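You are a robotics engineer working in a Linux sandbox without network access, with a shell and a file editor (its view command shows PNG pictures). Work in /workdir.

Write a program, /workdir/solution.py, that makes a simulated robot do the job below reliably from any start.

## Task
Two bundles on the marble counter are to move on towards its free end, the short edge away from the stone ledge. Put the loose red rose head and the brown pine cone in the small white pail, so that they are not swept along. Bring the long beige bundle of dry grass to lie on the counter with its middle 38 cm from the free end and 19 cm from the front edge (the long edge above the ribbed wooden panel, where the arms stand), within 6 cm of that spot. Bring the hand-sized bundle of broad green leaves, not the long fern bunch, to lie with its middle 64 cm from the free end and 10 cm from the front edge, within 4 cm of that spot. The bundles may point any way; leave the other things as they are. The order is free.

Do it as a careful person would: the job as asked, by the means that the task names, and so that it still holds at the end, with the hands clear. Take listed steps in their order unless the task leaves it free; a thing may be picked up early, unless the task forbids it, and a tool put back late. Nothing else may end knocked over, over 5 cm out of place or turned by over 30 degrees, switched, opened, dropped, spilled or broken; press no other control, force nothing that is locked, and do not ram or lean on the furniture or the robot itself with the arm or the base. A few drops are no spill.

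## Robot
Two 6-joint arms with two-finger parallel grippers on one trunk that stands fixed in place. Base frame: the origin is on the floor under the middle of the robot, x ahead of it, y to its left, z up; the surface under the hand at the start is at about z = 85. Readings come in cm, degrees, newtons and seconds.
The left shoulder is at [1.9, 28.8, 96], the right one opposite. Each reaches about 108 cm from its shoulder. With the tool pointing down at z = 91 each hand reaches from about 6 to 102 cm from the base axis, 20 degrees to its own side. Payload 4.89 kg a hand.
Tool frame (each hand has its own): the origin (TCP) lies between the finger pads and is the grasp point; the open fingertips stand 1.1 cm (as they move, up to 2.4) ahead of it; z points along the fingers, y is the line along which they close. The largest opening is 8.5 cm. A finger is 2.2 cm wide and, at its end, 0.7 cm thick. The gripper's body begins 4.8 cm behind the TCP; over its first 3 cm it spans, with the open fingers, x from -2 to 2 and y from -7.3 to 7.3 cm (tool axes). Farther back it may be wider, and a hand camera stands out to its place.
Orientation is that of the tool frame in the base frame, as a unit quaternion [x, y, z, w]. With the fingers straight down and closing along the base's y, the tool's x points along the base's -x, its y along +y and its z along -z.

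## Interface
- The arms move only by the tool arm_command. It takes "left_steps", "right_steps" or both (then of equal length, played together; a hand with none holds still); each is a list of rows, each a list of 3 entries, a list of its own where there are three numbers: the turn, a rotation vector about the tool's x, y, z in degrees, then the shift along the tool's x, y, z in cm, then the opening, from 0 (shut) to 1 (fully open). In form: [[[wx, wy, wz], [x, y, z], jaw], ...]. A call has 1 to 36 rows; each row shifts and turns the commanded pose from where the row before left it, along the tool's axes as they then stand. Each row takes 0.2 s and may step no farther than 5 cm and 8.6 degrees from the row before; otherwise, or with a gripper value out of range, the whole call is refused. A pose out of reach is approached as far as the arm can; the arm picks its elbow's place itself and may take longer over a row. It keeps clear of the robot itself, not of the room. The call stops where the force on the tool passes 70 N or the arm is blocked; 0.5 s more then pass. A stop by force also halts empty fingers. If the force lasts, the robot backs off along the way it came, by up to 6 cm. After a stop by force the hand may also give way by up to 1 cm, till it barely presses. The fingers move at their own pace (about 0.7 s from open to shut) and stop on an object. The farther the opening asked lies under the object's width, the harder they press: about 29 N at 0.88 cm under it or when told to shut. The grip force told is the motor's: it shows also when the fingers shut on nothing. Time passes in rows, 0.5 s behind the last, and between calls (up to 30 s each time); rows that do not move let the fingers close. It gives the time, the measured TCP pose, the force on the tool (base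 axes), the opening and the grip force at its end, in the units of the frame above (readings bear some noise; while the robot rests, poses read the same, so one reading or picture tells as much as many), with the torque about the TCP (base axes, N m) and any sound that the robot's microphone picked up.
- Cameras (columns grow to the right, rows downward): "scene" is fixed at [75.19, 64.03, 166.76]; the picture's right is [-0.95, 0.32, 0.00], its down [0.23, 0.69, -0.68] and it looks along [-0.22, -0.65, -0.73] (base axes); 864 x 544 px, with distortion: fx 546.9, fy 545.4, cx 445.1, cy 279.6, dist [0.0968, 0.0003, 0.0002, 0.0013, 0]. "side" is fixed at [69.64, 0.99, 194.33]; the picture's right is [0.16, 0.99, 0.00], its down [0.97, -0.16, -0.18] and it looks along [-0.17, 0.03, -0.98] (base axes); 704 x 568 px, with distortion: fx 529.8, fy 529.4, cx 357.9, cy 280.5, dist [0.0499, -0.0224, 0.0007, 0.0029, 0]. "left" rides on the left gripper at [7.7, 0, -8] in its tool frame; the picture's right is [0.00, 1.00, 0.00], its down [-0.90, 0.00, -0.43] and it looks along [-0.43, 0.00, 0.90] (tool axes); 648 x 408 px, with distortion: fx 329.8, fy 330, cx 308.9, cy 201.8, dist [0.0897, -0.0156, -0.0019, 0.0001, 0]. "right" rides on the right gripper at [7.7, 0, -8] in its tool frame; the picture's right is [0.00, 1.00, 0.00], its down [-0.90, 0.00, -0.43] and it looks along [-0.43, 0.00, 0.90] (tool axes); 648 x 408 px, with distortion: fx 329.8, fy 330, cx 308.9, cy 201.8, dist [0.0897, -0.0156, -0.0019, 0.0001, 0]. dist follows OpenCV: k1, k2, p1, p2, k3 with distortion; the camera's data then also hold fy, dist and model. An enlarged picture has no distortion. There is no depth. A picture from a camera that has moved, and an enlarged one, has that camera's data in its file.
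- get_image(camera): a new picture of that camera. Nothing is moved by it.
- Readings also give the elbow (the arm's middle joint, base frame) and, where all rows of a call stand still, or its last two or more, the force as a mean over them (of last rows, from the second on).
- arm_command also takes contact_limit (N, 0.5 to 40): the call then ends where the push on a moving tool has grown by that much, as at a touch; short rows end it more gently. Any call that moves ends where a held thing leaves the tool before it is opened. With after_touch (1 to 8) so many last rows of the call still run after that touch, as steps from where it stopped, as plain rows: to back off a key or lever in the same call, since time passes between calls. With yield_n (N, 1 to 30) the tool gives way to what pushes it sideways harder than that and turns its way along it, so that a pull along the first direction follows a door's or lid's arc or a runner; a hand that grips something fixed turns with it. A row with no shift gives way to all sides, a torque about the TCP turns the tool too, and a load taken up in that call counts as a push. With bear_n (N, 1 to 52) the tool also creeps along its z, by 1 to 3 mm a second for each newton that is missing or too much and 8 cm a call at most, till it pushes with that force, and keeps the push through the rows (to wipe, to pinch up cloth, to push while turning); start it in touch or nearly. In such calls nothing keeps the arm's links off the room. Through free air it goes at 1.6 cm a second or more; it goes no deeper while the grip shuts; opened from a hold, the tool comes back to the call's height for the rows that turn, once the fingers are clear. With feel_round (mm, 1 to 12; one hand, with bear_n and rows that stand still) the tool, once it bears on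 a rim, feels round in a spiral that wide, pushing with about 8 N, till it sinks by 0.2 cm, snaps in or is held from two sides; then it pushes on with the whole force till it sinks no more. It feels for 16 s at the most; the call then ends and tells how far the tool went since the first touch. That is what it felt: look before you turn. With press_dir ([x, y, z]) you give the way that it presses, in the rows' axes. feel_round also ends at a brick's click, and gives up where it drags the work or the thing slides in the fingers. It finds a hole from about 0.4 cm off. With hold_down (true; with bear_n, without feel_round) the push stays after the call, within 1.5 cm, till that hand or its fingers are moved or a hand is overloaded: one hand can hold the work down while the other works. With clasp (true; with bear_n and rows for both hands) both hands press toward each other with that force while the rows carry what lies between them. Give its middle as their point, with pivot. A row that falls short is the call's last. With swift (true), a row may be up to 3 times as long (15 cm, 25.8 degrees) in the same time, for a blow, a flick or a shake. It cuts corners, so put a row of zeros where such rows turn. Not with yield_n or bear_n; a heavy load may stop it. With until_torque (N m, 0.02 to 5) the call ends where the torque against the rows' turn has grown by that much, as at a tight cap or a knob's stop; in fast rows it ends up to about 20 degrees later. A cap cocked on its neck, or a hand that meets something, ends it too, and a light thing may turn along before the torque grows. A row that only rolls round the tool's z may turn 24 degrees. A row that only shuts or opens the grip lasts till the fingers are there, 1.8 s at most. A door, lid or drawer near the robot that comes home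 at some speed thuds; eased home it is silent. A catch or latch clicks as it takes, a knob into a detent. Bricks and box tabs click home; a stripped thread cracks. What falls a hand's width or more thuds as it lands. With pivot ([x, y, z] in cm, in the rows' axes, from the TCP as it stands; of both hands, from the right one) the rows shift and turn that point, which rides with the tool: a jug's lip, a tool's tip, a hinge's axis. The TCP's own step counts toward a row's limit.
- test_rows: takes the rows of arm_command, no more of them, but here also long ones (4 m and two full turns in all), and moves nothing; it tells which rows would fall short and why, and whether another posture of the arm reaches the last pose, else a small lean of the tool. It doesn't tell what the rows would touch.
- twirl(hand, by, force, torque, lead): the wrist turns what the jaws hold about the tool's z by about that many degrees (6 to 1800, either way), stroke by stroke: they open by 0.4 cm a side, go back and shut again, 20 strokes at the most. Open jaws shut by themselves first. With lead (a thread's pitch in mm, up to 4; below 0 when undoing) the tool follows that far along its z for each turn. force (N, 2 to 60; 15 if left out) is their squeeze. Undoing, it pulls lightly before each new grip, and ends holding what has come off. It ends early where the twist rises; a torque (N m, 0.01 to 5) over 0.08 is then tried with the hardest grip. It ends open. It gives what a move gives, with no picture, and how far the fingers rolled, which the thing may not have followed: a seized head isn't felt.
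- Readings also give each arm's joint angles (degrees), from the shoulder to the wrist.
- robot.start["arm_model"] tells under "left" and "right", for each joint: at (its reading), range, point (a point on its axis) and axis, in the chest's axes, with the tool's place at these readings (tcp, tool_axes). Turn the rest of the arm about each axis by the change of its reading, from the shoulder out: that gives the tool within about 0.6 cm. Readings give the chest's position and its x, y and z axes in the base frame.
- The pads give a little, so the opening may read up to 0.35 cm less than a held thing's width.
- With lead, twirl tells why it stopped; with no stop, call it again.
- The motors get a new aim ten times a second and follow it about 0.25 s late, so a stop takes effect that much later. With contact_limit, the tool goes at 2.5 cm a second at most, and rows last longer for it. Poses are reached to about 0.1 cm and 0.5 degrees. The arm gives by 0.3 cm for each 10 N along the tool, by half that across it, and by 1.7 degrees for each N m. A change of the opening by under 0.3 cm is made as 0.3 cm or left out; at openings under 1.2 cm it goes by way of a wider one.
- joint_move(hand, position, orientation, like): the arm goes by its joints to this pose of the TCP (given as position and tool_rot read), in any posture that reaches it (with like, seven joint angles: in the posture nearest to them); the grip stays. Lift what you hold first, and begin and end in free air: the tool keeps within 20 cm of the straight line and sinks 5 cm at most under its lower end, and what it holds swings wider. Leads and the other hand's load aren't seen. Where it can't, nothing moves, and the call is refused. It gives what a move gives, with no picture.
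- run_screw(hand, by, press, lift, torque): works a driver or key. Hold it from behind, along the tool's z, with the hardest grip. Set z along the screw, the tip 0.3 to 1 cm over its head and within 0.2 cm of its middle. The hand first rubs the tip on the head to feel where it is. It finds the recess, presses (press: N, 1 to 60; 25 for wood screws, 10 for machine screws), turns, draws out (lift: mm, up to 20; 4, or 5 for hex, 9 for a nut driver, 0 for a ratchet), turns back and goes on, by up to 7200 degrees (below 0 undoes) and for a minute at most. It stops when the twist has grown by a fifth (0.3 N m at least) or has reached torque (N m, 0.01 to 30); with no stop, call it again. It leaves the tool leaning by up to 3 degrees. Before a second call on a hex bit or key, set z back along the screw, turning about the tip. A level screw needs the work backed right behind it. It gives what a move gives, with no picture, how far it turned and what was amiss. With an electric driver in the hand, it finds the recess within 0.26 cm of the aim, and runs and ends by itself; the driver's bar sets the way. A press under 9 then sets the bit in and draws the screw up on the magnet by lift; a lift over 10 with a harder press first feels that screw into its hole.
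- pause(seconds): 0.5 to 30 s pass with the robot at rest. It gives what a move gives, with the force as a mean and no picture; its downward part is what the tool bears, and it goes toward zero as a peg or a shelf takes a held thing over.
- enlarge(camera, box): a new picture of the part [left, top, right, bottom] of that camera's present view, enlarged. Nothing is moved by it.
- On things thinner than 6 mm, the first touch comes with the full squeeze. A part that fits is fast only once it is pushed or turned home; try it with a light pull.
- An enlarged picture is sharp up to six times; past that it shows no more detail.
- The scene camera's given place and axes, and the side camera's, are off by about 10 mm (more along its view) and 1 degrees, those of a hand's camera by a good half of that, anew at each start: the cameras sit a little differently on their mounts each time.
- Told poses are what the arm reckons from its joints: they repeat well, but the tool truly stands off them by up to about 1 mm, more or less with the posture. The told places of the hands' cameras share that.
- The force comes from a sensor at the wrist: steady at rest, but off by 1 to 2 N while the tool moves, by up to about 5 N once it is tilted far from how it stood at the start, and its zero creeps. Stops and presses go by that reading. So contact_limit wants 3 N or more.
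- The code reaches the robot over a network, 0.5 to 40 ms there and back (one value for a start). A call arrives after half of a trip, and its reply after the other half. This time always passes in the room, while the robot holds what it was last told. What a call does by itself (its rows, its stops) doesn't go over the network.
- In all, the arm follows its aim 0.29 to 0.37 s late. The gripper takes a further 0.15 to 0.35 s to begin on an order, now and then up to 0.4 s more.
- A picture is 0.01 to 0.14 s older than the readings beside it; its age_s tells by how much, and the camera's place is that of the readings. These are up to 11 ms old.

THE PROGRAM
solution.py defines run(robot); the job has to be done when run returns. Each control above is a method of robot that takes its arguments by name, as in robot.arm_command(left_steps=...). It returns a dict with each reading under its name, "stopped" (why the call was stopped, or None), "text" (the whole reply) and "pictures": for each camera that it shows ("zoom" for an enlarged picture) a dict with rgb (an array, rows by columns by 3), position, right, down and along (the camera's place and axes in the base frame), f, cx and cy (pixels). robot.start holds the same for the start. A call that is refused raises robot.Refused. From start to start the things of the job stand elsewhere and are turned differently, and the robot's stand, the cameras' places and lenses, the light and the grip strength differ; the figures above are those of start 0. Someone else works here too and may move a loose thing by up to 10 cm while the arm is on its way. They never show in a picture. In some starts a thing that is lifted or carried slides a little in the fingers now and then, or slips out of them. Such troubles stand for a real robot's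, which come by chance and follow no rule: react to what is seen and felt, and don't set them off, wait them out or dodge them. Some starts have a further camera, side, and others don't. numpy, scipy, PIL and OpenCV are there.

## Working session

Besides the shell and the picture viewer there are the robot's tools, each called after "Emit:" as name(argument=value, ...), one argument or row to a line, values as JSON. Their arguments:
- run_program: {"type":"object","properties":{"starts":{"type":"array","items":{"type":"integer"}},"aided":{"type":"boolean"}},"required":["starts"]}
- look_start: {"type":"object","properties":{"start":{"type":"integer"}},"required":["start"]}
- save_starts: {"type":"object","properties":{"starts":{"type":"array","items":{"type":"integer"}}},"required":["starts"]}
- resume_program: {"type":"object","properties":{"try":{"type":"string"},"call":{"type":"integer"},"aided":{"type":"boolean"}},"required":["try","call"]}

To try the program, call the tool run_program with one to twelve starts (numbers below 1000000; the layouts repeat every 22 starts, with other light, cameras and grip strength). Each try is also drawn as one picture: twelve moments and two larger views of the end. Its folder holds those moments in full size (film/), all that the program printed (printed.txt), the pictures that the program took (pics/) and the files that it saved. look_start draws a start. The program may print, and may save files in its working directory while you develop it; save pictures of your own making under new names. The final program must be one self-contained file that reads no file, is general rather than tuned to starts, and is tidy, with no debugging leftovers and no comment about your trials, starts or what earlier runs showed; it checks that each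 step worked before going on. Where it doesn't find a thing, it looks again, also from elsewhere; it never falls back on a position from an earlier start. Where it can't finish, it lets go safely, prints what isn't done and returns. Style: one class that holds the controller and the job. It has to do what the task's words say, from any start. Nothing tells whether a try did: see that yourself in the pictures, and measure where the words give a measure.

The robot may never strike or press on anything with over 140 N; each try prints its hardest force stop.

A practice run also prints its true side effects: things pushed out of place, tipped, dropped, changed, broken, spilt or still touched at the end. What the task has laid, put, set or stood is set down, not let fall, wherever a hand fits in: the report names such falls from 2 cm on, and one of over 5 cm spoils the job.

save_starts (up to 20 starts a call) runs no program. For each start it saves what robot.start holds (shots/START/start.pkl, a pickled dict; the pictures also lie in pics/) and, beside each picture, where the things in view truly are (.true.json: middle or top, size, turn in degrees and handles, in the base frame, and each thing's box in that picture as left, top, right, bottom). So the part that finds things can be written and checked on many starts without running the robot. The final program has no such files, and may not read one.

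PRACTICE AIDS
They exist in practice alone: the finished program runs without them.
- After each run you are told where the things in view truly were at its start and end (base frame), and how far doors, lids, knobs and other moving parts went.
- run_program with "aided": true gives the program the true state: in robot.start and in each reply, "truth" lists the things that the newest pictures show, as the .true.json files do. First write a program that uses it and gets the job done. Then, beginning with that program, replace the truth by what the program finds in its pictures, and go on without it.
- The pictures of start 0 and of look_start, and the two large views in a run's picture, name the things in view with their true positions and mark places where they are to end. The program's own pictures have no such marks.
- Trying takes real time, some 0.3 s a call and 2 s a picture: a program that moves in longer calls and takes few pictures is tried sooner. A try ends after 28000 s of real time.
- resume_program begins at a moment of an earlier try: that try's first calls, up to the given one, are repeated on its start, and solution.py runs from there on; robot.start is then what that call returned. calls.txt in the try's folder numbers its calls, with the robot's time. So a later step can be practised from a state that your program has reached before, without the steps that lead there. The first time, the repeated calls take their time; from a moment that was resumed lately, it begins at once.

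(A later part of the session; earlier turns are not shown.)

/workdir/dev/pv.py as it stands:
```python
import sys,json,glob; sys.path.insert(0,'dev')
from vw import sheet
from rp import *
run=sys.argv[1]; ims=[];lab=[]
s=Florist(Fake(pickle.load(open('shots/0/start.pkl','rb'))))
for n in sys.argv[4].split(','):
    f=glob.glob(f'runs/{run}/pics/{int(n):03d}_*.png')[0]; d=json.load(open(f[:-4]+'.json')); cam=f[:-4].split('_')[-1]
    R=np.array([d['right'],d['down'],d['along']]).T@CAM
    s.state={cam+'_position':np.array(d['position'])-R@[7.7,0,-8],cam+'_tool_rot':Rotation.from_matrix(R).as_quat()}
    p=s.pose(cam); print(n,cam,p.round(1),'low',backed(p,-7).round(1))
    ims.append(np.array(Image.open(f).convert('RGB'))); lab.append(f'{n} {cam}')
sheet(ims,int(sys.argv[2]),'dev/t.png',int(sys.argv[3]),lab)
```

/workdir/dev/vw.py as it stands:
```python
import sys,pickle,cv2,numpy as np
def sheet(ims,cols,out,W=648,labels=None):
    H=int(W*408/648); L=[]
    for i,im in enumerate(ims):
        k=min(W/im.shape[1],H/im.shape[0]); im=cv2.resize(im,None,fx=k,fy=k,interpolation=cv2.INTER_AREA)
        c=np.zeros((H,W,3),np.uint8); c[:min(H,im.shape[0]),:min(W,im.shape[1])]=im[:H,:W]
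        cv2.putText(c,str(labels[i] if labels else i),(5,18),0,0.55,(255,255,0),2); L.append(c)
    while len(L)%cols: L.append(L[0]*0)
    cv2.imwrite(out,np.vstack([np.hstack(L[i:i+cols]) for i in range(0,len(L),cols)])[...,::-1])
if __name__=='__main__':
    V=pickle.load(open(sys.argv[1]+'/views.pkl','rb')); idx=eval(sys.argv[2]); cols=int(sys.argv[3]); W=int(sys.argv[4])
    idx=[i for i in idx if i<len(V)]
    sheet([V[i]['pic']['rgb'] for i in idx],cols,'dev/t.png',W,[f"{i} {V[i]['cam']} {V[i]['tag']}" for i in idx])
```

Emit:
run_program(
  starts=[5011,5012,5013,5014,5015,5016,5017,5018,5019,5020,5021],
)

```text
start 5011: the program ran to its end; ended at 267 s after 183 calls; force stops 0; side effects: none; picture: runs/040_start5011/film.png
truly, at the start (base frame, cm): rose head middle [53.1, 1.0, 86.7], turned 141.0 degrees; dye pail middle [90.9, -24.0, 92.5], turned -57.0 degrees; pine cone middle [81.7, 5.4, 87.8], turned -89.0 degrees; dry grass bundle middle [67.0, 3.0, 87.7], turned 0.0 degrees; marble counter top [54.0, 10.0, 85.0], turned -90.0 degrees; bundle of washed leaves middle [50.4, -22.7, 86.7], turned 0.0 degrees
truly, at the end (base frame, cm): rose head middle [94.0, -24.8, 87.1], turned 32.0 degrees; dye pail middle [91.1, -24.0, 92.5], turned -57.0 degrees; pine cone middle [88.6, -24.4, 88.2], turned 55.0 degrees; dry grass bundle middle [58.4, 22.5, 87.7], turned 16.0 degrees; marble counter top [54.0, 10.0, 85.0], turned -90.0 degrees; bundle of washed leaves middle [50.1, -3.5, 86.7], turned 2.0 degrees; rose petal middle [41.5, -46.3, 85.1], turned 110.0 degrees; fern bunch middle [57.0, -43.2, 89.4], turned -90.0 degrees
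truly, parts that move: blue tape dispenser roll turns from 0 (shut) to 360 (open) degrees: -0 at the start, -0 to -0 on the way, -0 at the end; blue small tape dispenser roll turns from 0 (shut) to 360 (open) degrees: -0 at the start, -0 to -0 on the way, -0 at the end
Done.

start 5012: the program ran to its end; ended at 460 s after 341 calls; force stops 0; side effects: none; picture: runs/040_start5012/film.png
truly, at the start (base frame, cm): rose head middle [41.6, 4.0, 86.7], turned 179.0 degrees; dye pail middle [96.9, 2.7, 92.5], turned -13.0 degrees; pine cone middle [76.8, 15.8, 87.8], turned -174.0 degrees; dry grass bundle middle [62.0, 8.0, 87.7], turned 0.0 degrees; marble counter top [49.0, 15.0, 85.0], turned -90.0 degrees; bundle of washed leaves middle [44.0, -14.6, 86.7], turned 176.0 degrees; fern bunch middle [52.0, -38.2, 89.4], turned -90.0 degrees; posy in blue paper middle [94.4, -45.3, 95.8], turned -90.0 degrees; rose petal middle [36.6, -41.3, 85.1], turned 110.0 degrees
truly, at the end (base frame, cm): rose head middle [100.1, 2.4, 86.6], turned -170.0 degrees; dye pail middle [96.8, 2.7, 92.5], turned -13.0 degrees; pine cone middle [96.4, 5.2, 86.8], turned -67.0 degrees; dry grass bundle middle [53.1, 27.5, 87.7], turned 16.0 degrees; marble counter top [49.0, 15.0, 85.0], turned -90.0 degrees; bundle of washed leaves middle [44.8, 1.6, 86.7], turned 177.0 degrees; fern bunch middle [52.0, -38.2, 89.4], turned -90.0 degrees; rose petal middle [36.6, -41.3, 85.1], turned 110.0 degrees
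truly, parts that move: blue tape dispenser roll turns from 0 (shut) to 360 (open) degrees: -0 at the start, -0 to -0 on the way, -0 at the end; blue small tape dispenser roll turns from 0 (shut) to 360 (open) degrees: -0 at the start, -0 to -0 on the way, -0 at the end
stow rose: it slipped in the fingers
stow rose: it slipped in the fingers
Done.

start 5013: the program ran to its end; ended at 264 s after 182 calls; force stops 0; side effects: none; picture: runs/040_start5013/film.png
truly, at the start (base frame, cm): rose head middle [54.1, 6.1, 86.7], turned 163.0 degrees; dye pail middle [87.9, -21.5, 92.5], turned -4.0 degrees; pine cone middle [80.1, -6.8, 87.8], turned -92.0 degrees; dry grass bundle middle [67.0, 3.0, 87.7], turned 0.0 degrees; marble counter top [54.0, 10.0, 85.0], turned -90.0 degrees; bundle of washed leaves middle [54.5, -20.9, 86.7], turned 88.0 degrees; fern bunch middle [57.0, -43.2, 89.4], turned -90.0 degrees; rose petal middle [41.5, -46.3, 85.1], turned 110.0 degrees
truly, at the end (base frame, cm): rose head middle [87.0, -17.5, 87.1], turned 169.0 degrees; dye pail middle [87.9, -21.4, 92.5], turned -4.0 degrees; pine cone middle [86.4, -21.4, 86.8], turned 38.0 degrees; dry grass bundle middle [58.5, 22.1, 87.7], turned 16.0 degrees; marble counter top [54.0, 10.0, 85.0], turned -90.0 degrees; bundle of washed leaves middle [50.9, -2.8, 86.7], turned 81.0 degrees; rose petal middle [41.5, -46.3, 85.1], turned 110.0 degrees; fern bunch middle [57.0, -43.2, 89.4], turned -90.0 degrees
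truly, parts that move: blue tape dispenser roll turns from 0 (shut) to 360 (open) degrees: -0 at the start, -0 to -0 on the way, -0 at the end; blue small tape dispenser roll turns from 0 (shut) to 360 (open) degrees: -0 at the start, -0 to -0 on the way, -0 at the end
Done.

start 5014: the program ran to its end; ended at 302 s after 212 calls; force stops 0; side effects: none; picture: runs/040_start5014/film.png
truly, at the start (base frame, cm): rose head middle [37.8, 3.4, 86.7], turned -153.0 degrees; dye pail middle [86.2, -3.0, 92.5], turned 179.0 degrees; pine cone middle [77.4, -28.1, 87.8], turned -11.0 degrees; dry grass bundle middle [62.0, -2.0, 87.7], turned 0.0 degrees; marble counter top [49.0, 5.0, 85.0], turned -90.0 degrees; bundle of washed leaves middle [45.4, -27.7, 86.7], turned 0.0 degrees
truly, at the end (base frame, cm): rose head middle [89.2, -3.5, 87.1], turned 86.0 degrees; dye pail middle [86.4, -3.0, 92.5], turned 179.0 degrees; pine cone middle [85.2, -2.6, 86.8], turned 141.0 degrees; dry grass bundle middle [53.4, 17.6, 87.7], turned 15.0 degrees; marble counter top [49.0, 5.0, 85.0], turned -90.0 degrees; bundle of washed leaves middle [45.3, -8.5, 86.7], turned 2.0 degrees; fern bunch middle [52.0, -48.2, 89.4], turned -90.0 degrees; rose petal middle [36.6, -51.3, 85.1], turned 110.0 degrees; rose petal middle [62.2, 55.3, 85.2], turned -100.0 degrees
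truly, parts that move: blue tape dispenser roll turns from 0 (shut) to 360 (open) degrees: -0 at the start, -0 to -0 on the way, -0 at the end; blue small tape dispenser roll turns from 0 (shut) to 360 (open) degrees: -0 at the start, -0 to -0 on the way, -0 at the end
stow cone: it has moved
Done.

start 5015: the program ran to its end; ended at 258 s after 182 calls; force stops 0; side effects: none; picture: runs/040_start5015/film.png
truly, at the start (base frame, cm): rose head middle [52.0, 0.4, 86.7], turned -3.0 degrees; dye pail middle [90.3, -0.7, 92.5], turned 8.0 degrees; pine cone middle [73.2, -21.2, 87.8], turned 119.0 degrees; dry grass bundle middle [62.0, 3.0, 87.7], turned 0.0 degrees; marble counter top [49.0, 10.0, 85.0], turned -90.0 degrees; bundle of washed leaves middle [45.4, -22.7, 86.7], turned 0.0 degrees
truly, at the end (base frame, cm): rose head middle [92.0, -1.6, 86.6], turned 120.0 degrees; dye pail middle [90.4, -0.6, 92.5], turned 8.0 degrees; pine cone middle [92.4, 2.0, 88.2], turned -119.0 degrees; dry grass bundle middle [53.3, 22.1, 87.7], turned 16.0 degrees; marble counter top [49.0, 10.0, 85.0], turned -90.0 degrees; bundle of washed leaves middle [45.3, -3.7, 86.7], turned 1.0 degrees; fern bunch middle [52.0, -43.2, 89.4], turned -90.0 degrees; rose petal middle [36.5, -46.3, 85.1], turned 110.0 degrees
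truly, parts that move: blue tape dispenser roll turns from 0 (shut) to 360 (open) degrees: -0 at the start, -0 to -0 on the way, -0 at the end; blue small tape dispenser roll turns from 0 (shut) to 360 (open) degrees: -0 at the start, -0 to -0 on the way, -0 at the end
Done.

start 5016: the program ran to its end; ended at 262 s after 182 calls; force stops 0; side effects: none; picture: runs/040_start5016/film.png
truly, at the start (base frame, cm): rose head middle [39.9, -5.7, 86.7], turned 116.0 degrees; dye pail middle [81.3, -0.6, 92.5], turned 65.0 degrees; pine cone middle [74.0, -16.8, 87.8], turned 121.0 degrees; dry grass bundle middle [62.0, 3.0, 87.7], turned 0.0 degrees; marble counter top [49.0, 10.0, 85.0], turned -90.0 degrees; bundle of washed leaves middle [45.4, -22.7, 86.7], turned 0.0 degrees; fern bunch middle [52.0, -43.2, 89.4], turned -90.0 degrees
truly, at the end (base frame, cm): rose head middle [83.7, -2.0, 87.1], turned 158.0 degrees; dye pail middle [81.5, -0.6, 92.5], turned 66.0 degrees; pine cone middle [78.8, -0.7, 88.2], turned 177.0 degrees; dry grass bundle middle [53.4, 22.3, 87.7], turned 15.0 degrees; marble counter top [49.0, 10.0, 85.0], turned -90.0 degrees; bundle of washed leaves middle [45.1, -3.6, 86.7], turned 1.0 degrees; fern bunch middle [52.0, -43.2, 89.4], turned -90.0 degrees; rose petal middle [36.6, -46.3, 85.1], turned 110.0 degrees; rose petal middle [62.2, 60.3, 85.2], turned -100.0 degrees
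truly, parts that move: blue tape dispenser roll turns from 0 (shut) to 360 (open) degrees: -0 at the start, -0 to -0 on the way, -0 at the end; blue small tape dispenser roll turns from 0 (shut) to 360 (open) degrees: -0 at the start, -0 to -0 on the way, -0 at the end
Done.

start 5017: the program ran to its end; ended at 447 s after 314 calls; force stops 0; side effects: none; picture: runs/040_start5017/film.png
truly, at the start (base frame, cm): rose head middle [37.0, -1.4, 86.7], turned 4.0 degrees; dye pail middle [93.5, -16.1, 92.5], turned 168.0 degrees; pine cone middle [85.8, 9.1, 87.8], turned 120.0 degrees; dry grass bundle middle [62.0, 3.0, 87.7], turned 0.0 degrees; marble counter top [49.0, 10.0, 85.0], turned -90.0 degrees; bundle of washed leaves middle [45.4, -22.7, 86.7], turned 0.0 degrees
truly, at the end (base frame, cm): rose head middle [96.3, -14.9, 87.1], turned 178.0 degrees; dye pail middle [93.5, -16.1, 92.5], turned 168.0 degrees; pine cone middle [91.1, -17.7, 86.8], turned 65.0 degrees; dry grass bundle middle [53.1, 22.1, 87.7], turned 16.0 degrees; marble counter top [49.0, 10.0, 85.0], turned -90.0 degrees; bundle of washed leaves middle [45.2, -3.6, 86.7], turned 1.0 degrees; fern bunch middle [52.0, -43.2, 89.4], turned -90.0 degrees; rose petal middle [36.5, -46.3, 85.1], turned 110.0 degrees; rose petal middle [62.2, 60.2, 85.2], turned -100.0 degrees
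truly, parts that move: blue tape dispenser roll turns from 0 (shut) to 360 (open) degrees: -0 at the start, -0 to -0 on the way, -0 at the end; blue small tape dispenser roll turns from 0 (shut) to 360 (open) degrees: -0 at the start, -0 to -0 on the way, -0 at the end
stow cone: it slipped in the fingers
stow cone: it slipped in the fingers
stow cone: it slipped in the fingers
Done.

start 5018: the program ran to its end; ended at 311 s after 214 calls; force stops 0; side effects: none; picture: runs/040_start5018/film.png
truly, at the start (base frame, cm): rose head middle [40.0, 19.4, 86.7], turned 170.0 degrees; dye pail middle [87.7, -5.7, 92.5], turned -143.0 degrees; pine cone middle [83.2, 9.4, 87.8], turned 66.0 degrees; dry grass bundle middle [62.0, 8.0, 87.7], turned 0.0 degrees; marble counter top [49.0, 15.0, 85.0], turned -90.0 degrees; bundle of washed leaves middle [45.4, -17.7, 86.7], turned 0.0 degrees; fern bunch middle [52.0, -38.2, 89.4], turned -90.0 degrees; posy in blue paper middle [94.4, -45.3, 95.8], turned -90.0 degrees; rose petal middle [36.6, -41.3, 85.1], turned 110.0 degrees
truly, at the end (base frame, cm): rose head middle [90.6, -4.9, 86.9], turned 107.0 degrees; dye pail middle [87.8, -5.8, 92.5], turned -143.0 degrees; pine cone middle [87.3, -9.0, 88.2], turned 86.0 degrees; dry grass bundle middle [53.1, 27.7, 87.7], turned 15.0 degrees; marble counter top [49.0, 15.0, 85.0], turned -90.0 degrees; bundle of washed leaves middle [45.4, 2.0, 86.7], turned 1.0 degrees; fern bunch middle [52.0, -38.2, 89.4], turned -90.0 degrees; rose petal middle [36.6, -41.3, 85.1], turned 110.0 degrees
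truly, parts that move: blue tape dispenser roll turns from 0 (shut) to 360 (open) degrees: -0 at the start, -0 to -0 on the way, -0 at the end; blue small tape dispenser roll turns from 0 (shut) to 360 (open) degrees: -0 at the start, -0 to -0 on the way, -0 at the end
slide_leaves: the fingers met nothing
Done.

start 5019: the program ran to its end; ended at 264 s after 184 calls; force stops 0; side effects: none; picture: runs/040_start5019/film.png
truly, at the start (base frame, cm): rose head middle [42.0, 12.1, 86.7], turned 41.0 degrees; dye pail middle [81.4, 2.6, 92.5], turned -2.0 degrees; pine cone middle [89.0, -24.6, 87.8], turned -65.0 degrees; dry grass bundle middle [62.0, 3.0, 87.7], turned 0.0 degrees; marble counter top [49.0, 10.0, 85.0], turned -90.0 degrees; bundle of washed leaves middle [45.4, -22.7, 86.7], turned 0.0 degrees; fern bunch middle [52.0, -43.2, 89.4], turned -90.0 degrees; rose petal middle [36.5, -46.3, 85.1], turned 110.0 degrees
truly, at the end (base frame, cm): rose head middle [84.3, 0.8, 87.1], turned 102.0 degrees; dye pail middle [81.6, 2.5, 92.5], turned -1.0 degrees; pine cone middle [79.6, 2.6, 86.8], turned 45.0 degrees; dry grass bundle middle [53.2, 22.4, 87.7], turned 16.0 degrees; marble counter top [49.0, 10.0, 85.0], turned -90.0 degrees; bundle of washed leaves middle [45.1, -3.1, 86.7], turned 2.0 degrees; fern bunch middle [52.0, -43.2, 89.4], turned -90.0 degrees; rose petal middle [36.5, -46.3, 85.1], turned 110.0 degrees; rose petal middle [62.2, 60.2, 85.2], turned -100.0 degrees
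truly, parts that move: blue tape dispenser roll turns from 0 (shut) to 360 (open) degrees: -0 at the start, -0 to -0 on the way, -0 at the end; blue small tape dispenser roll turns from 0 (shut) to 360 (open) degrees: -0 at the start, -0 to -0 on the way, -0 at the end
Done.

start 5020: the program ran to its end; ended at 297 s after 211 calls; force stops 0; side effects: none; picture: runs/040_start5020/film.png
truly, at the start (base frame, cm): rose head middle [45.1, 8.3, 86.7], turned -100.0 degrees; dye pail middle [81.4, -10.8, 92.5], turned 5.0 degrees; pine cone middle [77.1, 6.1, 87.8], turned 155.0 degrees; dry grass bundle middle [57.0, 3.0, 87.7], turned 0.0 degrees; marble counter top [44.0, 10.0, 85.0], turned -90.0 degrees; bundle of washed leaves middle [42.9, -20.7, 86.7], turned 97.0 degrees
truly, at the end (base frame, cm): rose head middle [79.6, -9.9, 87.2], turned -167.0 degrees; dye pail middle [81.4, -10.8, 92.5], turned 5.0 degrees; pine cone middle [83.0, -11.3, 88.2], turned 91.0 degrees; dry grass bundle middle [48.2, 22.5, 87.7], turned 15.0 degrees; marble counter top [44.0, 10.0, 85.0], turned -90.0 degrees; bundle of washed leaves middle [39.9, -2.7, 86.7], turned 97.0 degrees; fern bunch middle [47.0, -43.2, 89.4], turned -90.0 degrees; rose petal middle [31.5, -46.3, 85.1], turned 110.0 degrees; rose petal middle [57.2, 60.2, 85.2], turned -100.0 degrees
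truly, parts that move: blue tape dispenser roll turns from 0 (shut) to 360 (open) degrees: -0 at the start, -0 to -0 on the way, -0 at the end; blue small tape dispenser roll turns from 0 (shut) to 360 (open) degrees: -0 at the start, -0 to -0 on the way, -0 at the end
stow cone: it has moved
Done.

start 5021: the program ran to its end; ended at 332 s after 241 calls; force stops 0; side effects: none; picture: runs/040_start5021/film.png
truly, at the start (base frame, cm): rose head middle [33.8, 2.8, 86.7], turned -142.0 degrees; dye pail middle [84.8, -18.3, 92.5], turned -145.0 degrees; pine cone middle [77.3, 5.5, 87.8], turned -98.0 degrees; dry grass bundle middle [57.0, 3.0, 87.7], turned 0.0 degrees; marble counter top [44.0, 10.0, 85.0], turned -90.0 degrees; bundle of washed leaves middle [39.1, -20.4, 86.7], turned 94.0 degrees; fern bunch middle [47.0, -43.2, 89.4], turned -90.0 degrees
truly, at the end (base frame, cm): rose head middle [83.4, -22.1, 87.4], turned 52.0 degrees; dye pail middle [80.5, -24.5, 92.5], turned -144.0 degrees; pine cone middle [81.8, -25.4, 86.8], turned -101.0 degrees; dry grass bundle middle [48.3, 22.4, 87.7], turned 16.0 degrees; marble counter top [44.0, 10.0, 85.0], turned -90.0 degrees; bundle of washed leaves middle [39.9, -3.2, 86.7], turned 95.0 degrees; fern bunch middle [47.0, -43.2, 89.4], turned -90.0 degrees; rose petal middle [31.5, -46.3, 85.1], turned 110.0 degrees; rose petal middle [57.2, 60.2, 85.2], turned -100.0 degrees
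truly, parts that move: blue tape dispenser roll turns from 0 (shut) to 360 (open) degrees: -0 at the start, -0 to -0 on the way, -0 at the end; blue small tape dispenser roll turns from 0 (shut) to 360 (open) degrees: -0 at the start, -0 to -0 on the way, -0 at the end
stow cone: it slipped in the fingers
Done.
```

```bash
cd /workdir && for r in 039_start5003 040_start5021 039_start5000; do echo $r; ls runs/$r/pics/*.png | xargs -n1 basename | sed 's/.png//; s/_right/R/; s/_left/L/' | tr '\n' ' '; echo; done
```

```text
039_start5003
000L 000R 000_scene 000_side 002L 003R 005L 006R 009L 010R 012L 013R 016L 017R 021L 023L 027L 030L 043L 045L 053L 055L 057L 062L 064L 117L 124L 128L 129R 131L 132R 134L 135R 138L 139R 141L 142R 147L 169L 170R 172L 173R 175L 176R 178L 179R 182L 183R 186R 188R 191R 195R 205L 206R 208L 209R 211L 212R 214L 215R 217L 218R 
040_start5021
000L 000R 000_scene 000_side 002L 003R 005L 006R 009L 010R 012L 013R 016L 017R 021R 024R 028R 031R 053R 057L 058R 060L 061R 064L 065R 067L 068R 071L 072R 076R 078R 082R 085R 100R 103R 110R 112R 115R 118R 121R 175R 182R 185L 186R 189L 190R 192L 193R 195L 196R 198L 199R 204L 226L 227R 229L 230R 233L 234R 236L 237R 239L 240R 243R 245R 249R 252R 261L 262R 264L 265R 268L 269R 271L 272R 274L 275R 
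039_start5000
000L 000R 000_scene 000_side 003L 004R 007L 008R 010L 011R 014L 015R 017L 018R 022L 024L 028L 030L 037R 041L 042R 044L 045R 048L 049R 051L 052R 055L 056R 060R 062R 066R 069R 082R 090R 092R 094R 098R 100R 145R 152R 156L 157R 159L 160R 162L 163R 166L 167R 169L 170R 173R 176R 179R 181R 229R 236R 240L 241R 243L 244R 246L 247R 249L 250R 252L 253R 257R 259R 262R 264R 306R 312R 316L 317R 319L 320R 322L 323R 325L 326R 328L 329R 333L 354L 355R 357L 358R 360L 361R 363L 364R 366L 367R 371R 373R 376R 379R 388L 389R 391L 392R 394L 395R 397L 398R 400L 401R 
```

View /workdir/runs/039_start5000/film.png

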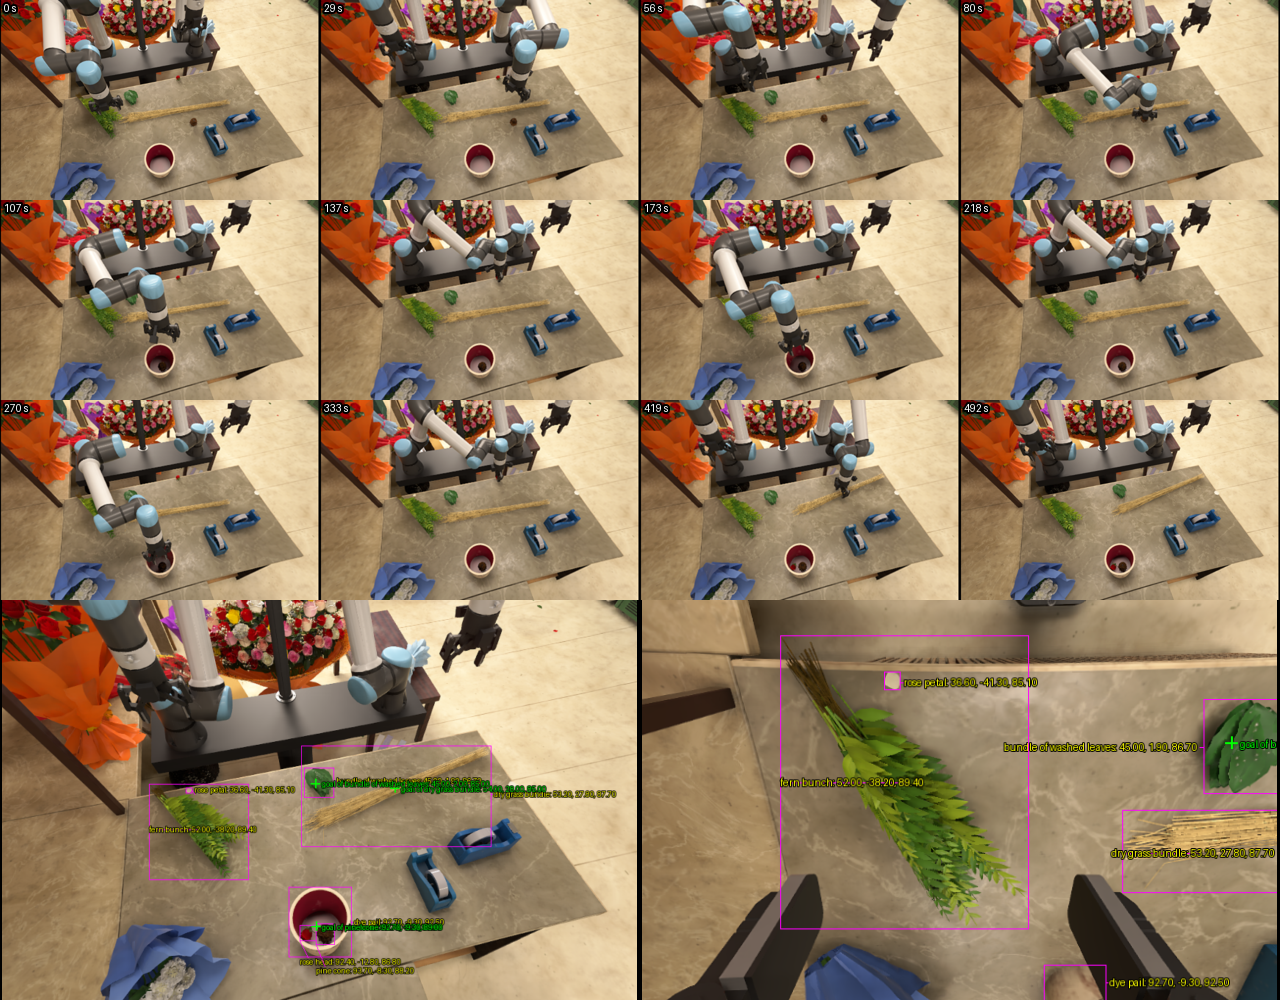

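```bash
cd /workdir && python3 dev/pv.py 039_start5000 3 430 98,100,145,179,181,229,262,264,306; awk '{print $1,$2,$4}' runs/039_start5000/calls.txt | sed -n '84,128p' | tr '\n' ';'
```

```text
98 right [37.1 17.4 94.6 91.   0.1 -0.4] low [37.1 17.4 87.6 91.   0.1 -0.4]
100 right [37.1 17.4 87.5 91.   0.3  0.1] low [37.1 17.4 80.5 91.   0.3  0.1]
145 right [ 89.1 -10.4 109.2  12.   19.7   4.2] low [ 91.4  -9.9 102.6  12.   19.7   4.2]
179 right [ 36.7  17.4  94.4 -69.2   0.    0.2] low [ 36.7  17.5  87.4 -69.2   0.    0.2]
181 right [ 36.9  17.5  87.6 -68.6   0.1   0.2] low [ 36.9  17.5  80.6 -68.6   0.1   0.2]
229 right [ 89.4 -10.3 109.3  11.9  19.2   4.2] low [ 91.7  -9.8 102.7  11.9  19.2   4.2]
262 right [ 36.8  17.5  94.6 -88.7  -0.1   0.4] low [ 36.8  17.5  87.6 -88.7  -0.1   0.4]
264 right [ 36.9  17.3  87.5 -89.1   0.2  -0.2] low [ 36.9  17.3  80.5 -89.1   0.2  -0.2]
306 right [ 89.3 -10.3 109.4  12.3  19.6   4.1] low [ 91.7  -9.8 102.8  12.3  19.6   4.1]
84 123.1 arm_command;85 124.3 arm_command;86 125.0 arm_command;87 125.8 arm_command;88 126.6 arm_command;89 128.0 arm_command;90 129.0 arm_command;91 129.8 arm_command;92 130.5 arm_command;93 131.3 arm_command;94 132.7 arm_command;95 133.7 arm_command;96 134.5 arm_command;97 135.2 arm_command;98 136.0 arm_command;99 137.4 arm_command;100 138.6 arm_command;101 139.4 arm_command;102 140.2 arm_command;103 140.9 arm_command;104 142.3 arm_command;105 143.5 arm_command;106 144.3 arm_command;107 145.1 arm_command;108 145.8 arm_command;109 147.2 arm_command;110 148.4 arm_command;111 149.2 arm_command;112 150.0 arm_command;113 150.8 arm_command;114 152.1 arm_command;115 153.9 arm_command;116 154.7 arm_command;117 155.5 arm_command;118 156.3 arm_command;119 158.1 arm_command;120 163.2 arm_command;121 165.4 arm_command;122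 165.4 get_image;123 170.3 arm_command;124 171.5 arm_command;125 172.9 arm_command;126 174.3 arm_command;127 179.3 arm_command;128 179.3 get_image;
```

View /workdir/dev/t.png

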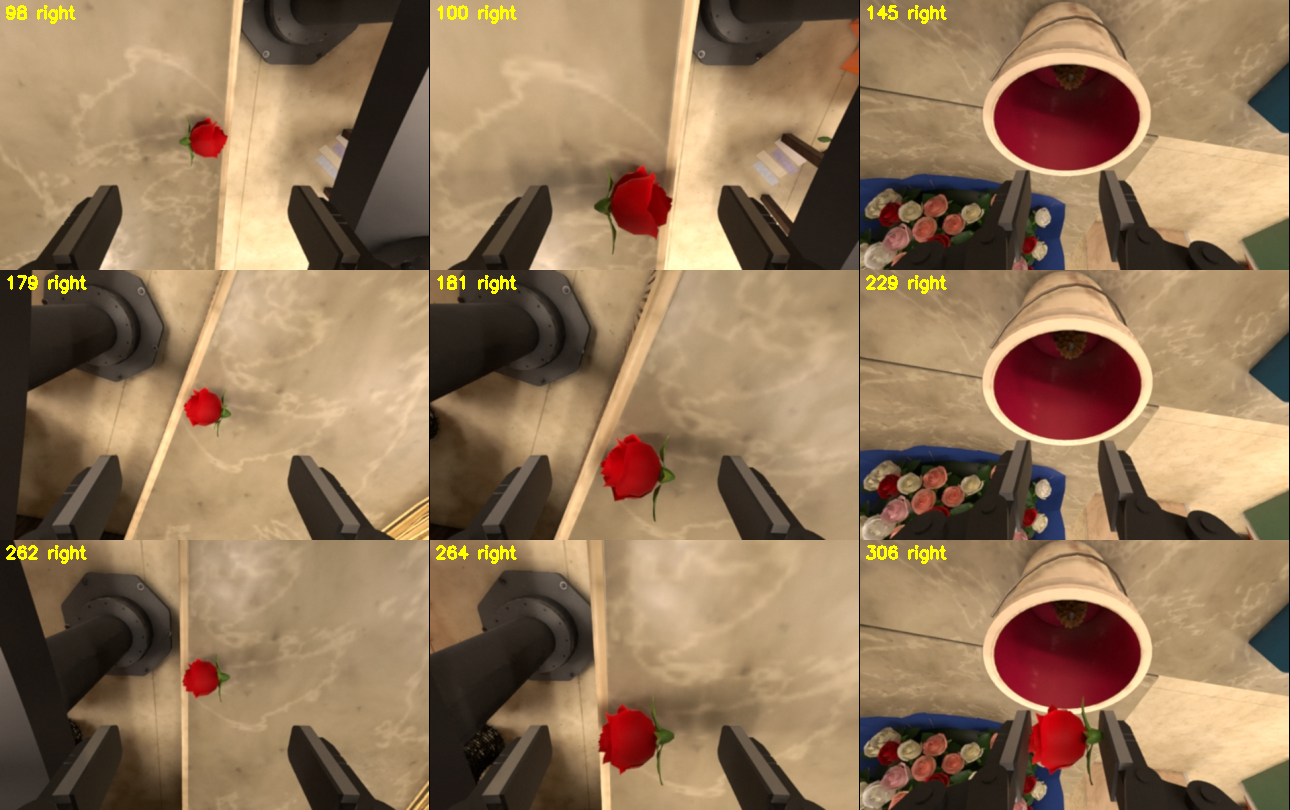

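```bash
cd /workdir && cat dev/tail.py; echo ------; cat dev/shim.py; cat dev/main.py dev/tail.py > solution.py
```

```text
import pickle, time, functools
class Logged:
    def __init__(s,r):
        s.r=r; s.start=r.start; s.Refused=r.Refused; s.f=open('log.txt','w'); s.views=[]; s.last=r.start; s.n=0; s.tag=[]; s.truth={}
    def say(s,*a): print(*a,file=s.f,flush=True)
    def upd(s,d):
        for t in d.get('truth') or []: s.truth[t['name']]=t
    def arm_command(s,**k):
        s.n+=1; d=s.r.arm_command(**k); s.last=d; s.upd(d)
        for h in HANDS:
            if h+'_steps' in k:
                p=np.round(s.job_pose(h,d),1).tolist()
                s.say(f"  #{s.n} t{d['clock']:.0f} {h[0]} n{len(k[h+'_steps'])} {p} ask{k[h+'_steps'][-1][2]*8.5:.2f} w{d[h+'_grip_width']} g{d[h+'_grip_force']} F{d[h+'_wrist_force']} J6 {d[h+'_joint angles'][-1]}",d['stopped'] or '')
        return d
    def job_pose(s,h,d):
        s.job.state=d; return s.job.pose(h)
    def get_image(s,camera):
        s.n+=1; d=s.r.get_image(camera=camera); s.upd(d)
        s.views.append(dict(tag='/'.join(s.tag[-2:]),n=s.n,cam=camera,pic=d['pictures'][camera],read={k:v for k,v in s.last.items() if k not in('pictures','text','truth','arm_model')},truth=dict(s.truth)))
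        s.say(f"  #{s.n} view {len(s.views)-1} {camera}"); return d
def run(robot):
    L=Logged(robot); job=Florist(L); L.job=job
    def trace(name):
        f=getattr(job,name)
        @functools.wraps(f)
        def g(*a,**k):
            L.tag.append(name); t=time.process_time()
            if name not in('shows','cheapest','find_pail'): L.say(name,*[x for x in a if isinstance(x,str)])
            try: r=f(*a,**k)
            except Exception as e: L.say(name,'RAISED',e); raise
            finally: L.tag.pop()
            if name in('shows','in_pail','plan_swing'): L.say(name,'->',r)
            if name=='cheapest' and r: L.say('choose','->',r.hand,np.round(r.pose,1).tolist(),round(r.opening,1),'gap',round(job.clearance(r.hand,r.pose,r.opening,a[1]),1),'cpu',round(time.process_time()-t,1))
            if name=='find_pail': L.say(name,r,None if job.pail is None else np.round(job.pail,1).tolist())
            if name in('take_stock','inspect'): L.say(name,'->',{n:(np.round(t.middle,1).tolist(),round(bearing(t.axis)),round(len(t.outline)/16)) for n,t in job.things.items()},{n:np.round(job.goal(n),1).tolist() for n in GOALS} if name=='take_stock' else '')
            return r
        setattr(job,name,g)
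    for n in 'find_counter take_stock inspect approach take_hold put_in_pail in_pail slide_grass slide_leaves recover shows cheapest drag nudge find_pail plan_swing'.split(): trace(n)
    try: HOOK(job,L) if 'HOOK' in globals() else job.work()
    finally: pickle.dump(L.views,open('views.pkl','wb')); pickle.dump((job.mount,job.edges),open('cal.pkl','wb'))
------


_MODEL={'left': {'at': [17.29, -4.3, 0.0, 79.32, 75.1, 89.93, 17.34], 'range': [[-170.0, 170.0], [-95.0, 112.0], [0.0, 0.0], [2.0, 164.0], [-66.0, 273.0], [-170.0, 170.0], [-175.0, 175.0]], 'point': [[6.0, 42.0, 0.0], [1.9, 28.82, 0.0], [1.9, 28.82, 0.0], [2.75, 42.28, 42.38], [38.91, 31.03, 52.51], [35.14, 18.9, 52.51], [44.69, 15.91, 42.52]], 'axis': [[0.0, 0.0, -1.0], [0.2971, 0.9548, 0.0], [0.0, 0.0, 0.0], [0.2971, 0.9548, 0.0], [-0.2971, -0.9548, 0.0], [0.9548, -0.2971, 0.0013], [-0.0009, 0.0016, 1.0]], 'slides': [False, False, False, False, False, False, False], 'tcp': [44.71, 15.89, 28.32], 'tool_axes': [[-1.0, -0.0009, -0.0009], [-0.0009, 1.0, -0.0016], [0.0009, -0.0016, -1.0]]}, 'right': {'at': [16.3, -4.92, 0.0, 77.84, 72.97, 90.0, 16.29], 'range': [[-170.0, 170.0], [-95.0, 112.0], [0.0, 0.0], [2.0, 164.0], [-66.0, 273.0], [-170.0, 170.0], [-175.0, 175.0]], 'point': [[6.0, -42.0, 0.0], [2.13, -28.75, 0.0], [2.13, -28.75, 0.0], [2.3, -42.35, 42.34], [38.27, -31.84, 53.86], [34.7, -19.65, 53.86], [44.31, -16.84, 43.87]], 'axis': [[0.0, 0.0, 1.0], [-0.2806, 0.9598, 0.0], [0.0, 0.0, 0.0], [-0.2806, 0.9598, 0.0], [0.2806, -0.9598, 0.0], [-0.9598, -0.2806, -0.0009], [0.0009, 0.0002, -1.0]], 'slides': [False, False, False, False, False, False, False], 'tcp': [44.32, -16.84, 29.67], 'tool_axes': [[-1.0, -0.0001, -0.0009], [-0.0001, 1.0, 0.0002], [0.0009, 0.0002, -1.0]]}}
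_run=run
def run(robot):
    robot.start.setdefault('arm_model',_MODEL)
    _run(robot)
```

Emit:
run_program(
  starts=[5000,5012],
  aided=true,
)

```text
start 5000: the program ran to its end; ended at 1724 s after 919 calls; force stops 0; side effects: rose head on the floor; picture: runs/041_start5000/film.png
truly, at the start (base frame, cm): rose head middle [37.3, 17.7, 86.7], turned -174.0 degrees; dye pail middle [92.6, -9.3, 92.5], turned -111.0 degrees; pine cone middle [73.4, 16.3, 87.8], turned 65.0 degrees; dry grass bundle middle [62.0, 8.0, 87.7], turned 0.0 degrees; marble counter top [49.0, 15.0, 85.0], turned -90.0 degrees; bundle of washed leaves middle [45.4, -17.7, 86.7], turned 0.0 degrees; fern bunch middle [52.0, -38.2, 89.4], turned -90.0 degrees; posy in blue paper middle [94.4, -45.3, 95.8], turned -90.0 degrees; rose petal middle [36.6, -41.3, 85.1], turned 110.0 degrees
truly, at the end (base frame, cm): rose head middle [26.1, 71.8, 1.7], turned 7.0 degrees; dye pail middle [92.5, -9.3, 92.5], turned -111.0 degrees; pine cone middle [91.8, -11.9, 86.8], turned 116.0 degrees; dry grass bundle middle [53.2, 27.6, 87.7], turned 15.0 degrees; marble counter top [49.0, 15.0, 85.0], turned -90.0 degrees; bundle of washed leaves middle [44.9, 2.1, 86.7], turned 3.0 degrees; fern bunch middle [52.0, -38.2, 89.4], turned -90.0 degrees; rose petal middle [36.6, -41.3, 85.1], turned 110.0 degrees
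truly, parts that move: blue tape dispenser roll turns from 0 (shut) to 360 (open) degrees: -0 at the start, -0 to -0 on the way, -0 at the end; blue small tape dispenser roll turns from 0 (shut) to 360 (open) degrees: -0 at the start, -0 to -0 on the way, -0 at the end
stow rose: it or the pail has not been found
stow rose: it or the pail has not been found
stow rose: it or the pail has not been found
stow rose: it or the pail has not been found
stow rose: it or the pail has not been found
stow rose: it or the pail has not been found
stow rose: it or the pail has not been found
stow rose: it or the pail has not been found
stow rose: it or the pail has not been found
stow rose: it or the pail has not been found
stow rose: it or the pail has not been found
stow rose: it or the pail has not been found
stow rose: it or the pail has not been found
stow rose: it or the pail has not been found
stow rose: it or the pail has not been found
Not done: the rose is not in the pail.

start 5012: the program ran to its end; ended at 302 s after 212 calls; force stops 0; side effects: none; picture: runs/041_start5012/film.png
truly, at the start (base frame, cm): rose head middle [41.6, 4.0, 86.7], turned 179.0 degrees; dye pail middle [96.9, 2.7, 92.5], turned -13.0 degrees; pine cone middle [76.8, 15.8, 87.8], turned -174.0 degrees; dry grass bundle middle [62.0, 8.0, 87.7], turned 0.0 degrees; marble counter top [49.0, 15.0, 85.0], turned -90.0 degrees; bundle of washed leaves middle [44.0, -14.6, 86.7], turned 176.0 degrees; fern bunch middle [52.0, -38.2, 89.4], turned -90.0 degrees; posy in blue paper middle [94.4, -45.3, 95.8], turned -90.0 degrees; rose petal middle [36.6, -41.3, 85.1], turned 110.0 degrees
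truly, at the end (base frame, cm): rose head middle [97.0, 0.5, 87.1], turned 123.0 degrees; dye pail middle [96.9, 2.7, 92.5], turned -13.0 degrees; pine cone middle [96.9, 4.7, 86.8], turned -79.0 degrees; dry grass bundle middle [53.1, 27.7, 87.7], turned 14.0 degrees; marble counter top [49.0, 15.0, 85.0], turned -90.0 degrees; bundle of washed leaves middle [44.9, 2.0, 86.7], turned 178.0 degrees; fern bunch middle [52.0, -38.2, 89.4], turned -90.0 degrees; rose petal middle [36.6, -41.3, 85.1], turned 110.0 degrees
truly, parts that move: blue tape dispenser roll turns from 0 (shut) to 360 (open) degrees: -0 at the start, -0 to -0 on the way, -0 at the end; blue small tape dispenser roll turns from 0 (shut) to 360 (open) degrees: -0 at the start, -0 to -0 on the way, -0 at the end
stow cone: it has moved
Done.
```

```bash
cd /workdir && n=$(grep -n "inspect rose" runs/041_start5000/log.txt | head -1 | cut -d: -f1); sed -n "$n,+75p" runs/041_start5000/log.txt | cut -c1-170
```

```text
sed: -e expression #1, char 1: unknown command: ','
```

```bash
cd /workdir && n=$(grep -n "take_hold rose" runs/041_start5000/log.txt | head -1 | cut -d: -f1); sed -n "$((n-10)),+85p" runs/041_start5000/log.txt | cut -c1-170
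```

```text
choose -> right [41.1, 17.3, 110.7, -98.9, 0.0, 0.0] 8.5 gap 28.6 cpu 0.0
  #46 t71 r n13 [41.1, 17.1, 110.4, -99.1, 0.3, -0.0] ask8.50 w8.51 g0.0 F[0.1, -0.4, 0.9] J6 147.2 
  #47 view 16 right
choose -> right [33.2, 18.5, 110.7, -98.9, 0.0, 0.0] 8.5 gap 31.5 cpu 0.0
  #48 t72 r n2 [33.2, 18.6, 110.7, -98.7, 0.2, 0.1] ask8.50 w8.51 g0.1 F[0.1, -0.3, -0.1] J6 152.9 
  #49 view 17 right
inspect -> {'rose': ([37.2, 17.5, 86.5], -169, 14), 'grass': ([62.2, 8.2, 87.3], 85, 315), 'leaves': ([45.1, -17.7, 86.7], -162, 74)} 
choose -> left [92.6, -9.5, 101.0, -23.1, 38.6, -16.5] 4.8 gap 1.4 cpu 0.3
choose -> right [92.6, -9.5, 100.0, 12.2, 19.5, 4.2] 4.8 gap 1.2 cpu 0.3
choose -> right [37.2, 17.5, 87.6, -79.1, 0.0, 0.0] 8.5 gap 21.7 cpu 3.0
take_hold rose
approach rose
  #50 t77 r n1 [33.2, 18.5, 110.7, -98.7, 0.0, 0.2] ask8.50 w8.51 g0.0 F[0.1, -0.3, 0.2] J6 152.8 
  #51 t78 r n4 [37.2, 17.5, 94.6, -79.1, -0.2, -0.0] ask8.50 w8.51 g0.1 F[0.0, -1.0, 1.1] J6 129.9 
  #52 view 18 right
shows -> 0.928601
  #53 t82 r n14 [37.2, 17.5, 87.5, -79.1, 0.0, -0.2] ask8.50 w8.51 g0.0 F[0.1, 0.0, 1.1] J6 130.1 
  #54 view 19 right
shows -> 1.0
  #55 t83 r n1 [37.2, 17.5, 87.5, -79.1, 0.0, -0.2] ask4.75 w4.72 g0.1 F[-0.4, -0.3, 0.9] J6 130.1 
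  #56 t85 r n1 [37.2, 17.5, 87.5, -79.1, 0.0, -0.2] ask4.30 w4.32 g0.1 F[-0.1, -0.1, 1.3] J6 130.1 
  #57 t85 r n1 [37.2, 17.5, 87.5, -79.1, 0.0, -0.2] ask4.30 w4.32 g0.1 F[-0.1, -0.3, 0.9] J6 130.1 
  #58 t86 r n1 [37.2, 17.5, 87.5, -79.1, 0.0, -0.2] ask4.30 w4.32 g0.0 F[-0.2, -0.3, 1.3] J6 130.1 
  #59 t87 r n1 [37.2, 17.5, 87.5, -79.1, 0.0, -0.2] ask4.30 w4.32 g0.1 F[-0.1, -0.2, 0.9] J6 130.1 
  #60 t88 r n1 [37.2, 17.5, 87.5, -79.1, 0.0, -0.2] ask4.65 w4.61 g0.1 F[0.1, 0.0, 1.4] J6 130.1 
  #61 t90 r n1 [37.2, 17.5, 87.5, -79.1, 0.0, -0.2] ask4.20 w4.19 g0.0 F[-0.1, -0.2, 1.1] J6 130.1 
  #62 t90 r n1 [37.2, 17.5, 87.5, -79.1, 0.0, -0.2] ask4.20 w4.19 g0.2 F[0.1, -0.5, 1.3] J6 130.1 
  #63 t91 r n1 [37.2, 17.5, 87.5, -79.1, 0.0, -0.2] ask4.20 w4.19 g0.0 F[-0.1, -0.4, 1.0] J6 130.1 
  #64 t92 r n1 [37.2, 17.5, 87.5, -79.1, 0.0, -0.2] ask4.20 w4.19 g0.0 F[0.1, 0.0, 1.1] J6 130.1 
  #65 t93 r n1 [37.2, 17.5, 87.5, -79.1, 0.0, -0.2] ask4.55 w4.52 g0.1 F[-0.3, 0.1, 0.8] J6 130.1 
  #66 t94 r n1 [37.2, 17.5, 87.5, -79.1, 0.0, -0.2] ask4.10 w4.12 g0.1 F[-0.2, -0.1, 1.1] J6 130.1 
  #67 t95 r n1 [37.2, 17.5, 87.5, -79.1, 0.0, -0.2] ask4.10 w4.12 g0.1 F[0.0, -0.3, 1.4] J6 130.1 
  #68 t96 r n1 [37.2, 17.5, 87.5, -79.1, 0.0, -0.2] ask4.10 w4.12 g0.1 F[-0.2, -0.7, 1.0] J6 130.1 
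  #69 t97 r n1 [37.2, 17.5, 87.5, -79.1, 0.0, -0.2] ask4.10 w4.12 g0.1 F[-0.2, -0.6, 1.1] J6 130.1 
  #70 t98 r n1 [37.2, 17.5, 87.5, -79.1, 0.0, -0.2] ask4.45 w4.39 g0.1 F[0.3, -0.4, 1.0] J6 130.1 
  #71 t99 r n1 [37.2, 17.5, 87.5, -79.1, 0.0, -0.2] ask4.00 w4.0 g0.0 F[0.0, 0.0, 1.3] J6 130.1 
  #72 t100 r n1 [37.2, 17.5, 87.5, -79.1, 0.0, -0.2] ask4.00 w4.0 g0.0 F[-0.1, -0.2, 1.2] J6 130.1 
  #73 t101 r n1 [37.2, 17.5, 87.5, -79.1, 0.0, -0.2] ask4.00 w4.0 g0.0 F[0.0, -0.3, 0.8] J6 130.1 
  #74 t102 r n1 [37.2, 17.5, 87.5, -79.1, 0.0, -0.2] ask4.00 w4.0 g0.0 F[0.1, 0.0, 1.0] J6 130.1 
  #75 t103 r n1 [37.2, 17.5, 87.5, -79.1, 0.0, -0.2] ask4.35 w4.32 g0.1 F[0.3, -0.1, 1.2] J6 130.1 
  #76 t104 r n1 [37.2, 17.5, 87.5, -79.1, 0.0, -0.2] ask3.90 w3.92 g0.1 F[-0.2, -0.1, 1.3] J6 130.1 
  #77 t105 r n1 [37.2, 17.5, 87.5, -79.1, 0.0, -0.2] ask3.90 w3.92 g0.0 F[0.3, -0.2, 1.0] J6 130.1 
  #78 t106 r n1 [37.2, 17.5, 87.5, -79.1, 0.0, -0.2] ask3.90 w3.92 g0.1 F[0.3, -0.3, 1.1] J6 130.1 
  #79 t106 r n1 [37.2, 17.5, 87.5, -79.1, 0.0, -0.2] ask3.90 w3.92 g0.0 F[0.1, -0.2, 1.3] J6 130.1 
  #80 t108 r n1 [37.2, 17.5, 87.5, -79.1, 0.0, -0.2] ask4.25 w4.19 g0.0 F[-0.1, -0.4, 0.9] J6 130.1 
  #81 t109 r n1 [37.2, 17.5, 87.5, -79.1, 0.0, -0.2] ask3.80 w3.83 g0.5 F[0.2, -0.1, 1.7] J6 130.1 
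  #82 t110 r n1 [37.2, 17.5, 87.5, -79.1, 0.0, -0.2] ask3.80 w3.83 g0.2 F[0.2, -0.3, 1.1] J6 130.1 
  #83 t110 r n1 [37.2, 17.5, 87.5, -79.1, 0.0, -0.2] ask3.80 w3.83 g0.3 F[0.1, -0.1, 1.4] J6 130.1 
  #84 t111 r n1 [37.2, 17.5, 87.5, -79.1, 0.0, -0.2] ask3.80 w3.83 g0.3 F[-0.2, -0.3, 1.1] J6 130.1 
  #85 t113 r n1 [37.2, 17.5, 87.5, -79.1, 0.0, -0.2] ask4.15 w4.12 g0.0 F[0.1, -0.4, 1.2] J6 130.1 
  #86 t115 r n1 [37.2, 17.5, 87.5, -79.1, 0.0, -0.2] ask3.70 w3.83 g0.0 F[0.2, -0.5, 0.7] J6 130.1 stopped in row 1 (right hand): the held thing left the tool; the comman
  #87 t115 r n1 [37.2, 17.5, 87.6, -79.1, 0.0, -0.2] ask3.70 w3.83 g0.0 F[0.0, -0.1, 0.3] J6 130.1 
  #88 t116 r n1 [37.2, 17.5, 87.6, -79.1, 0.0, -0.2] ask3.70 w3.83 g0.2 F[-0.1, -0.2, 1.0] J6 130.1 
  #89 t117 r n1 [37.2, 17.5, 87.6, -79.1, 0.0, -0.2] ask3.70 w3.83 g0.1 F[0.1, -0.2, 0.8] J6 130.1 
  #90 t119 r n6 [37.2, 17.5, 94.6, -79.1, 0.0, 0.0] ask3.70 w3.73 g0.1 F[0.2, -0.3, 0.1] J6 130.0 
put_in_pail right
choose -> right [92.6, -9.5, 100.0, 12.2, 19.5, 4.2] 4.5 gap 1.2 cpu 0.4
choose -> right [78.6, -9.5, 95.0, 12.2, 19.5, 4.2] 3.7 gap 3.1 cpu 0.1
  #91 t123 r n17 [78.5, -9.5, 95.0, 12.0, 19.4, 4.1] ask3.70 w3.73 g0.0 F[-0.3, -1.7, 0.6] J6 2.6 
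  #92 t125 r n7 [89.1, -10.3, 109.4, 12.4, 19.7, 4.4] ask3.70 w3.73 g0.1 F[-0.3, -1.0, 0.2] J6 -0.1 
  #93 view 20 right
find_pail True [92.6, -9.0, 100.0]
  #94 t130 r n22 [92.7, -9.0, 100.0, 12.4, 19.8, 4.5] ask3.70 w3.73 g0.1 F[-0.7, -1.1, 0.4] J6 0.2 
  #95 t132 r n1 [92.7, -9.0, 100.0, 12.5, 19.7, 4.1] ask4.53 w4.52 g0.2 F[0.0, -1.2, 1.7] J6 0.2 
  #96 t133 r n4 [90.3, -9.5, 106.5, 12.5, 19.7, 4.1] ask4.53 w4.52 g0.1 F[0.2, -1.0, 0.5] J6 0.2 
  #97 t134 r n1 [90.3, -9.5, 106.6, 12.5, 19.7, 4.1] ask8.50 w8.51 g0.0 F[0.4, -1.4, 0.4] J6 0.2 
in_pail rose
choose -> right [88.3, -11.0, 111.2, -137.5, 13.7, 3.0] 8.5 gap 9.2 cpu 0.0
  #98 t139 r n21 [88.3, -11.0, 111.1, -137.6, 13.6, 3.2] ask8.50 w8.51 g0.1 F[0.3, -1.8, 0.6] J6 149.4 
  #99 view 21 right
find_pail True [92.6, -9.5, 100.0]
in_pail -> False
take_stock
  #100 t144 r n19 [39.9, -34.9, 120.1, -0.0, 0.0, 0.0] ask8.50 w8.51 g0.0 F[0.3, -0.2, 0.3] J6 -10.9 
  #101 t146 l n5 [38.0, 24.9, 128.0, 0.1, -0.0, 0.3] ask8.50 w8.51 g0.1 F[0.1, 0.7, -0.1] J6 6.7 
  #101 t146 r n5 [38.0, -20.0, 128.0, -0.1, -0.0, -0.2] ask8.50 w8.51 g0.0 F[-0.1, -0.7, 0.2] J6 14.6 
  #102 view 22 left
  #103 view 23 right
  #104 t148 l n4 [51.9, 34.0, 126.0, -0.0, -5.7, -0.3] ask8.50 w8.51 g0.0 F[-0.4, 0.6, -0.7] J6 -6.5 
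  #104 t148 r n4 [51.9, -12.1, 126.1, -0.1, -6.1, 0.3] ask8.50 w8.51 g0.0 F[0.8, 0.5, 0.1] J6 17.9 
  #105 view 24 left
  #106 view 25 right
  #107 t152 l n10 [55.1, 38.1, 119.9, 69.9, -0.4, -0.0] ask8.50 w8.51 g0.0 F[-0.1, 0.1, -0.7] J6 58.7 
  #107 t152 r n10 [62.1, -19.9, 122.0, 50.0, 8.0, -0.3] ask8.50 w8.51 g0.1 F[-0.4, -0.1, 0.2] J6 -40.8 
  #108 view 26 left
  #109 view 27 right
```

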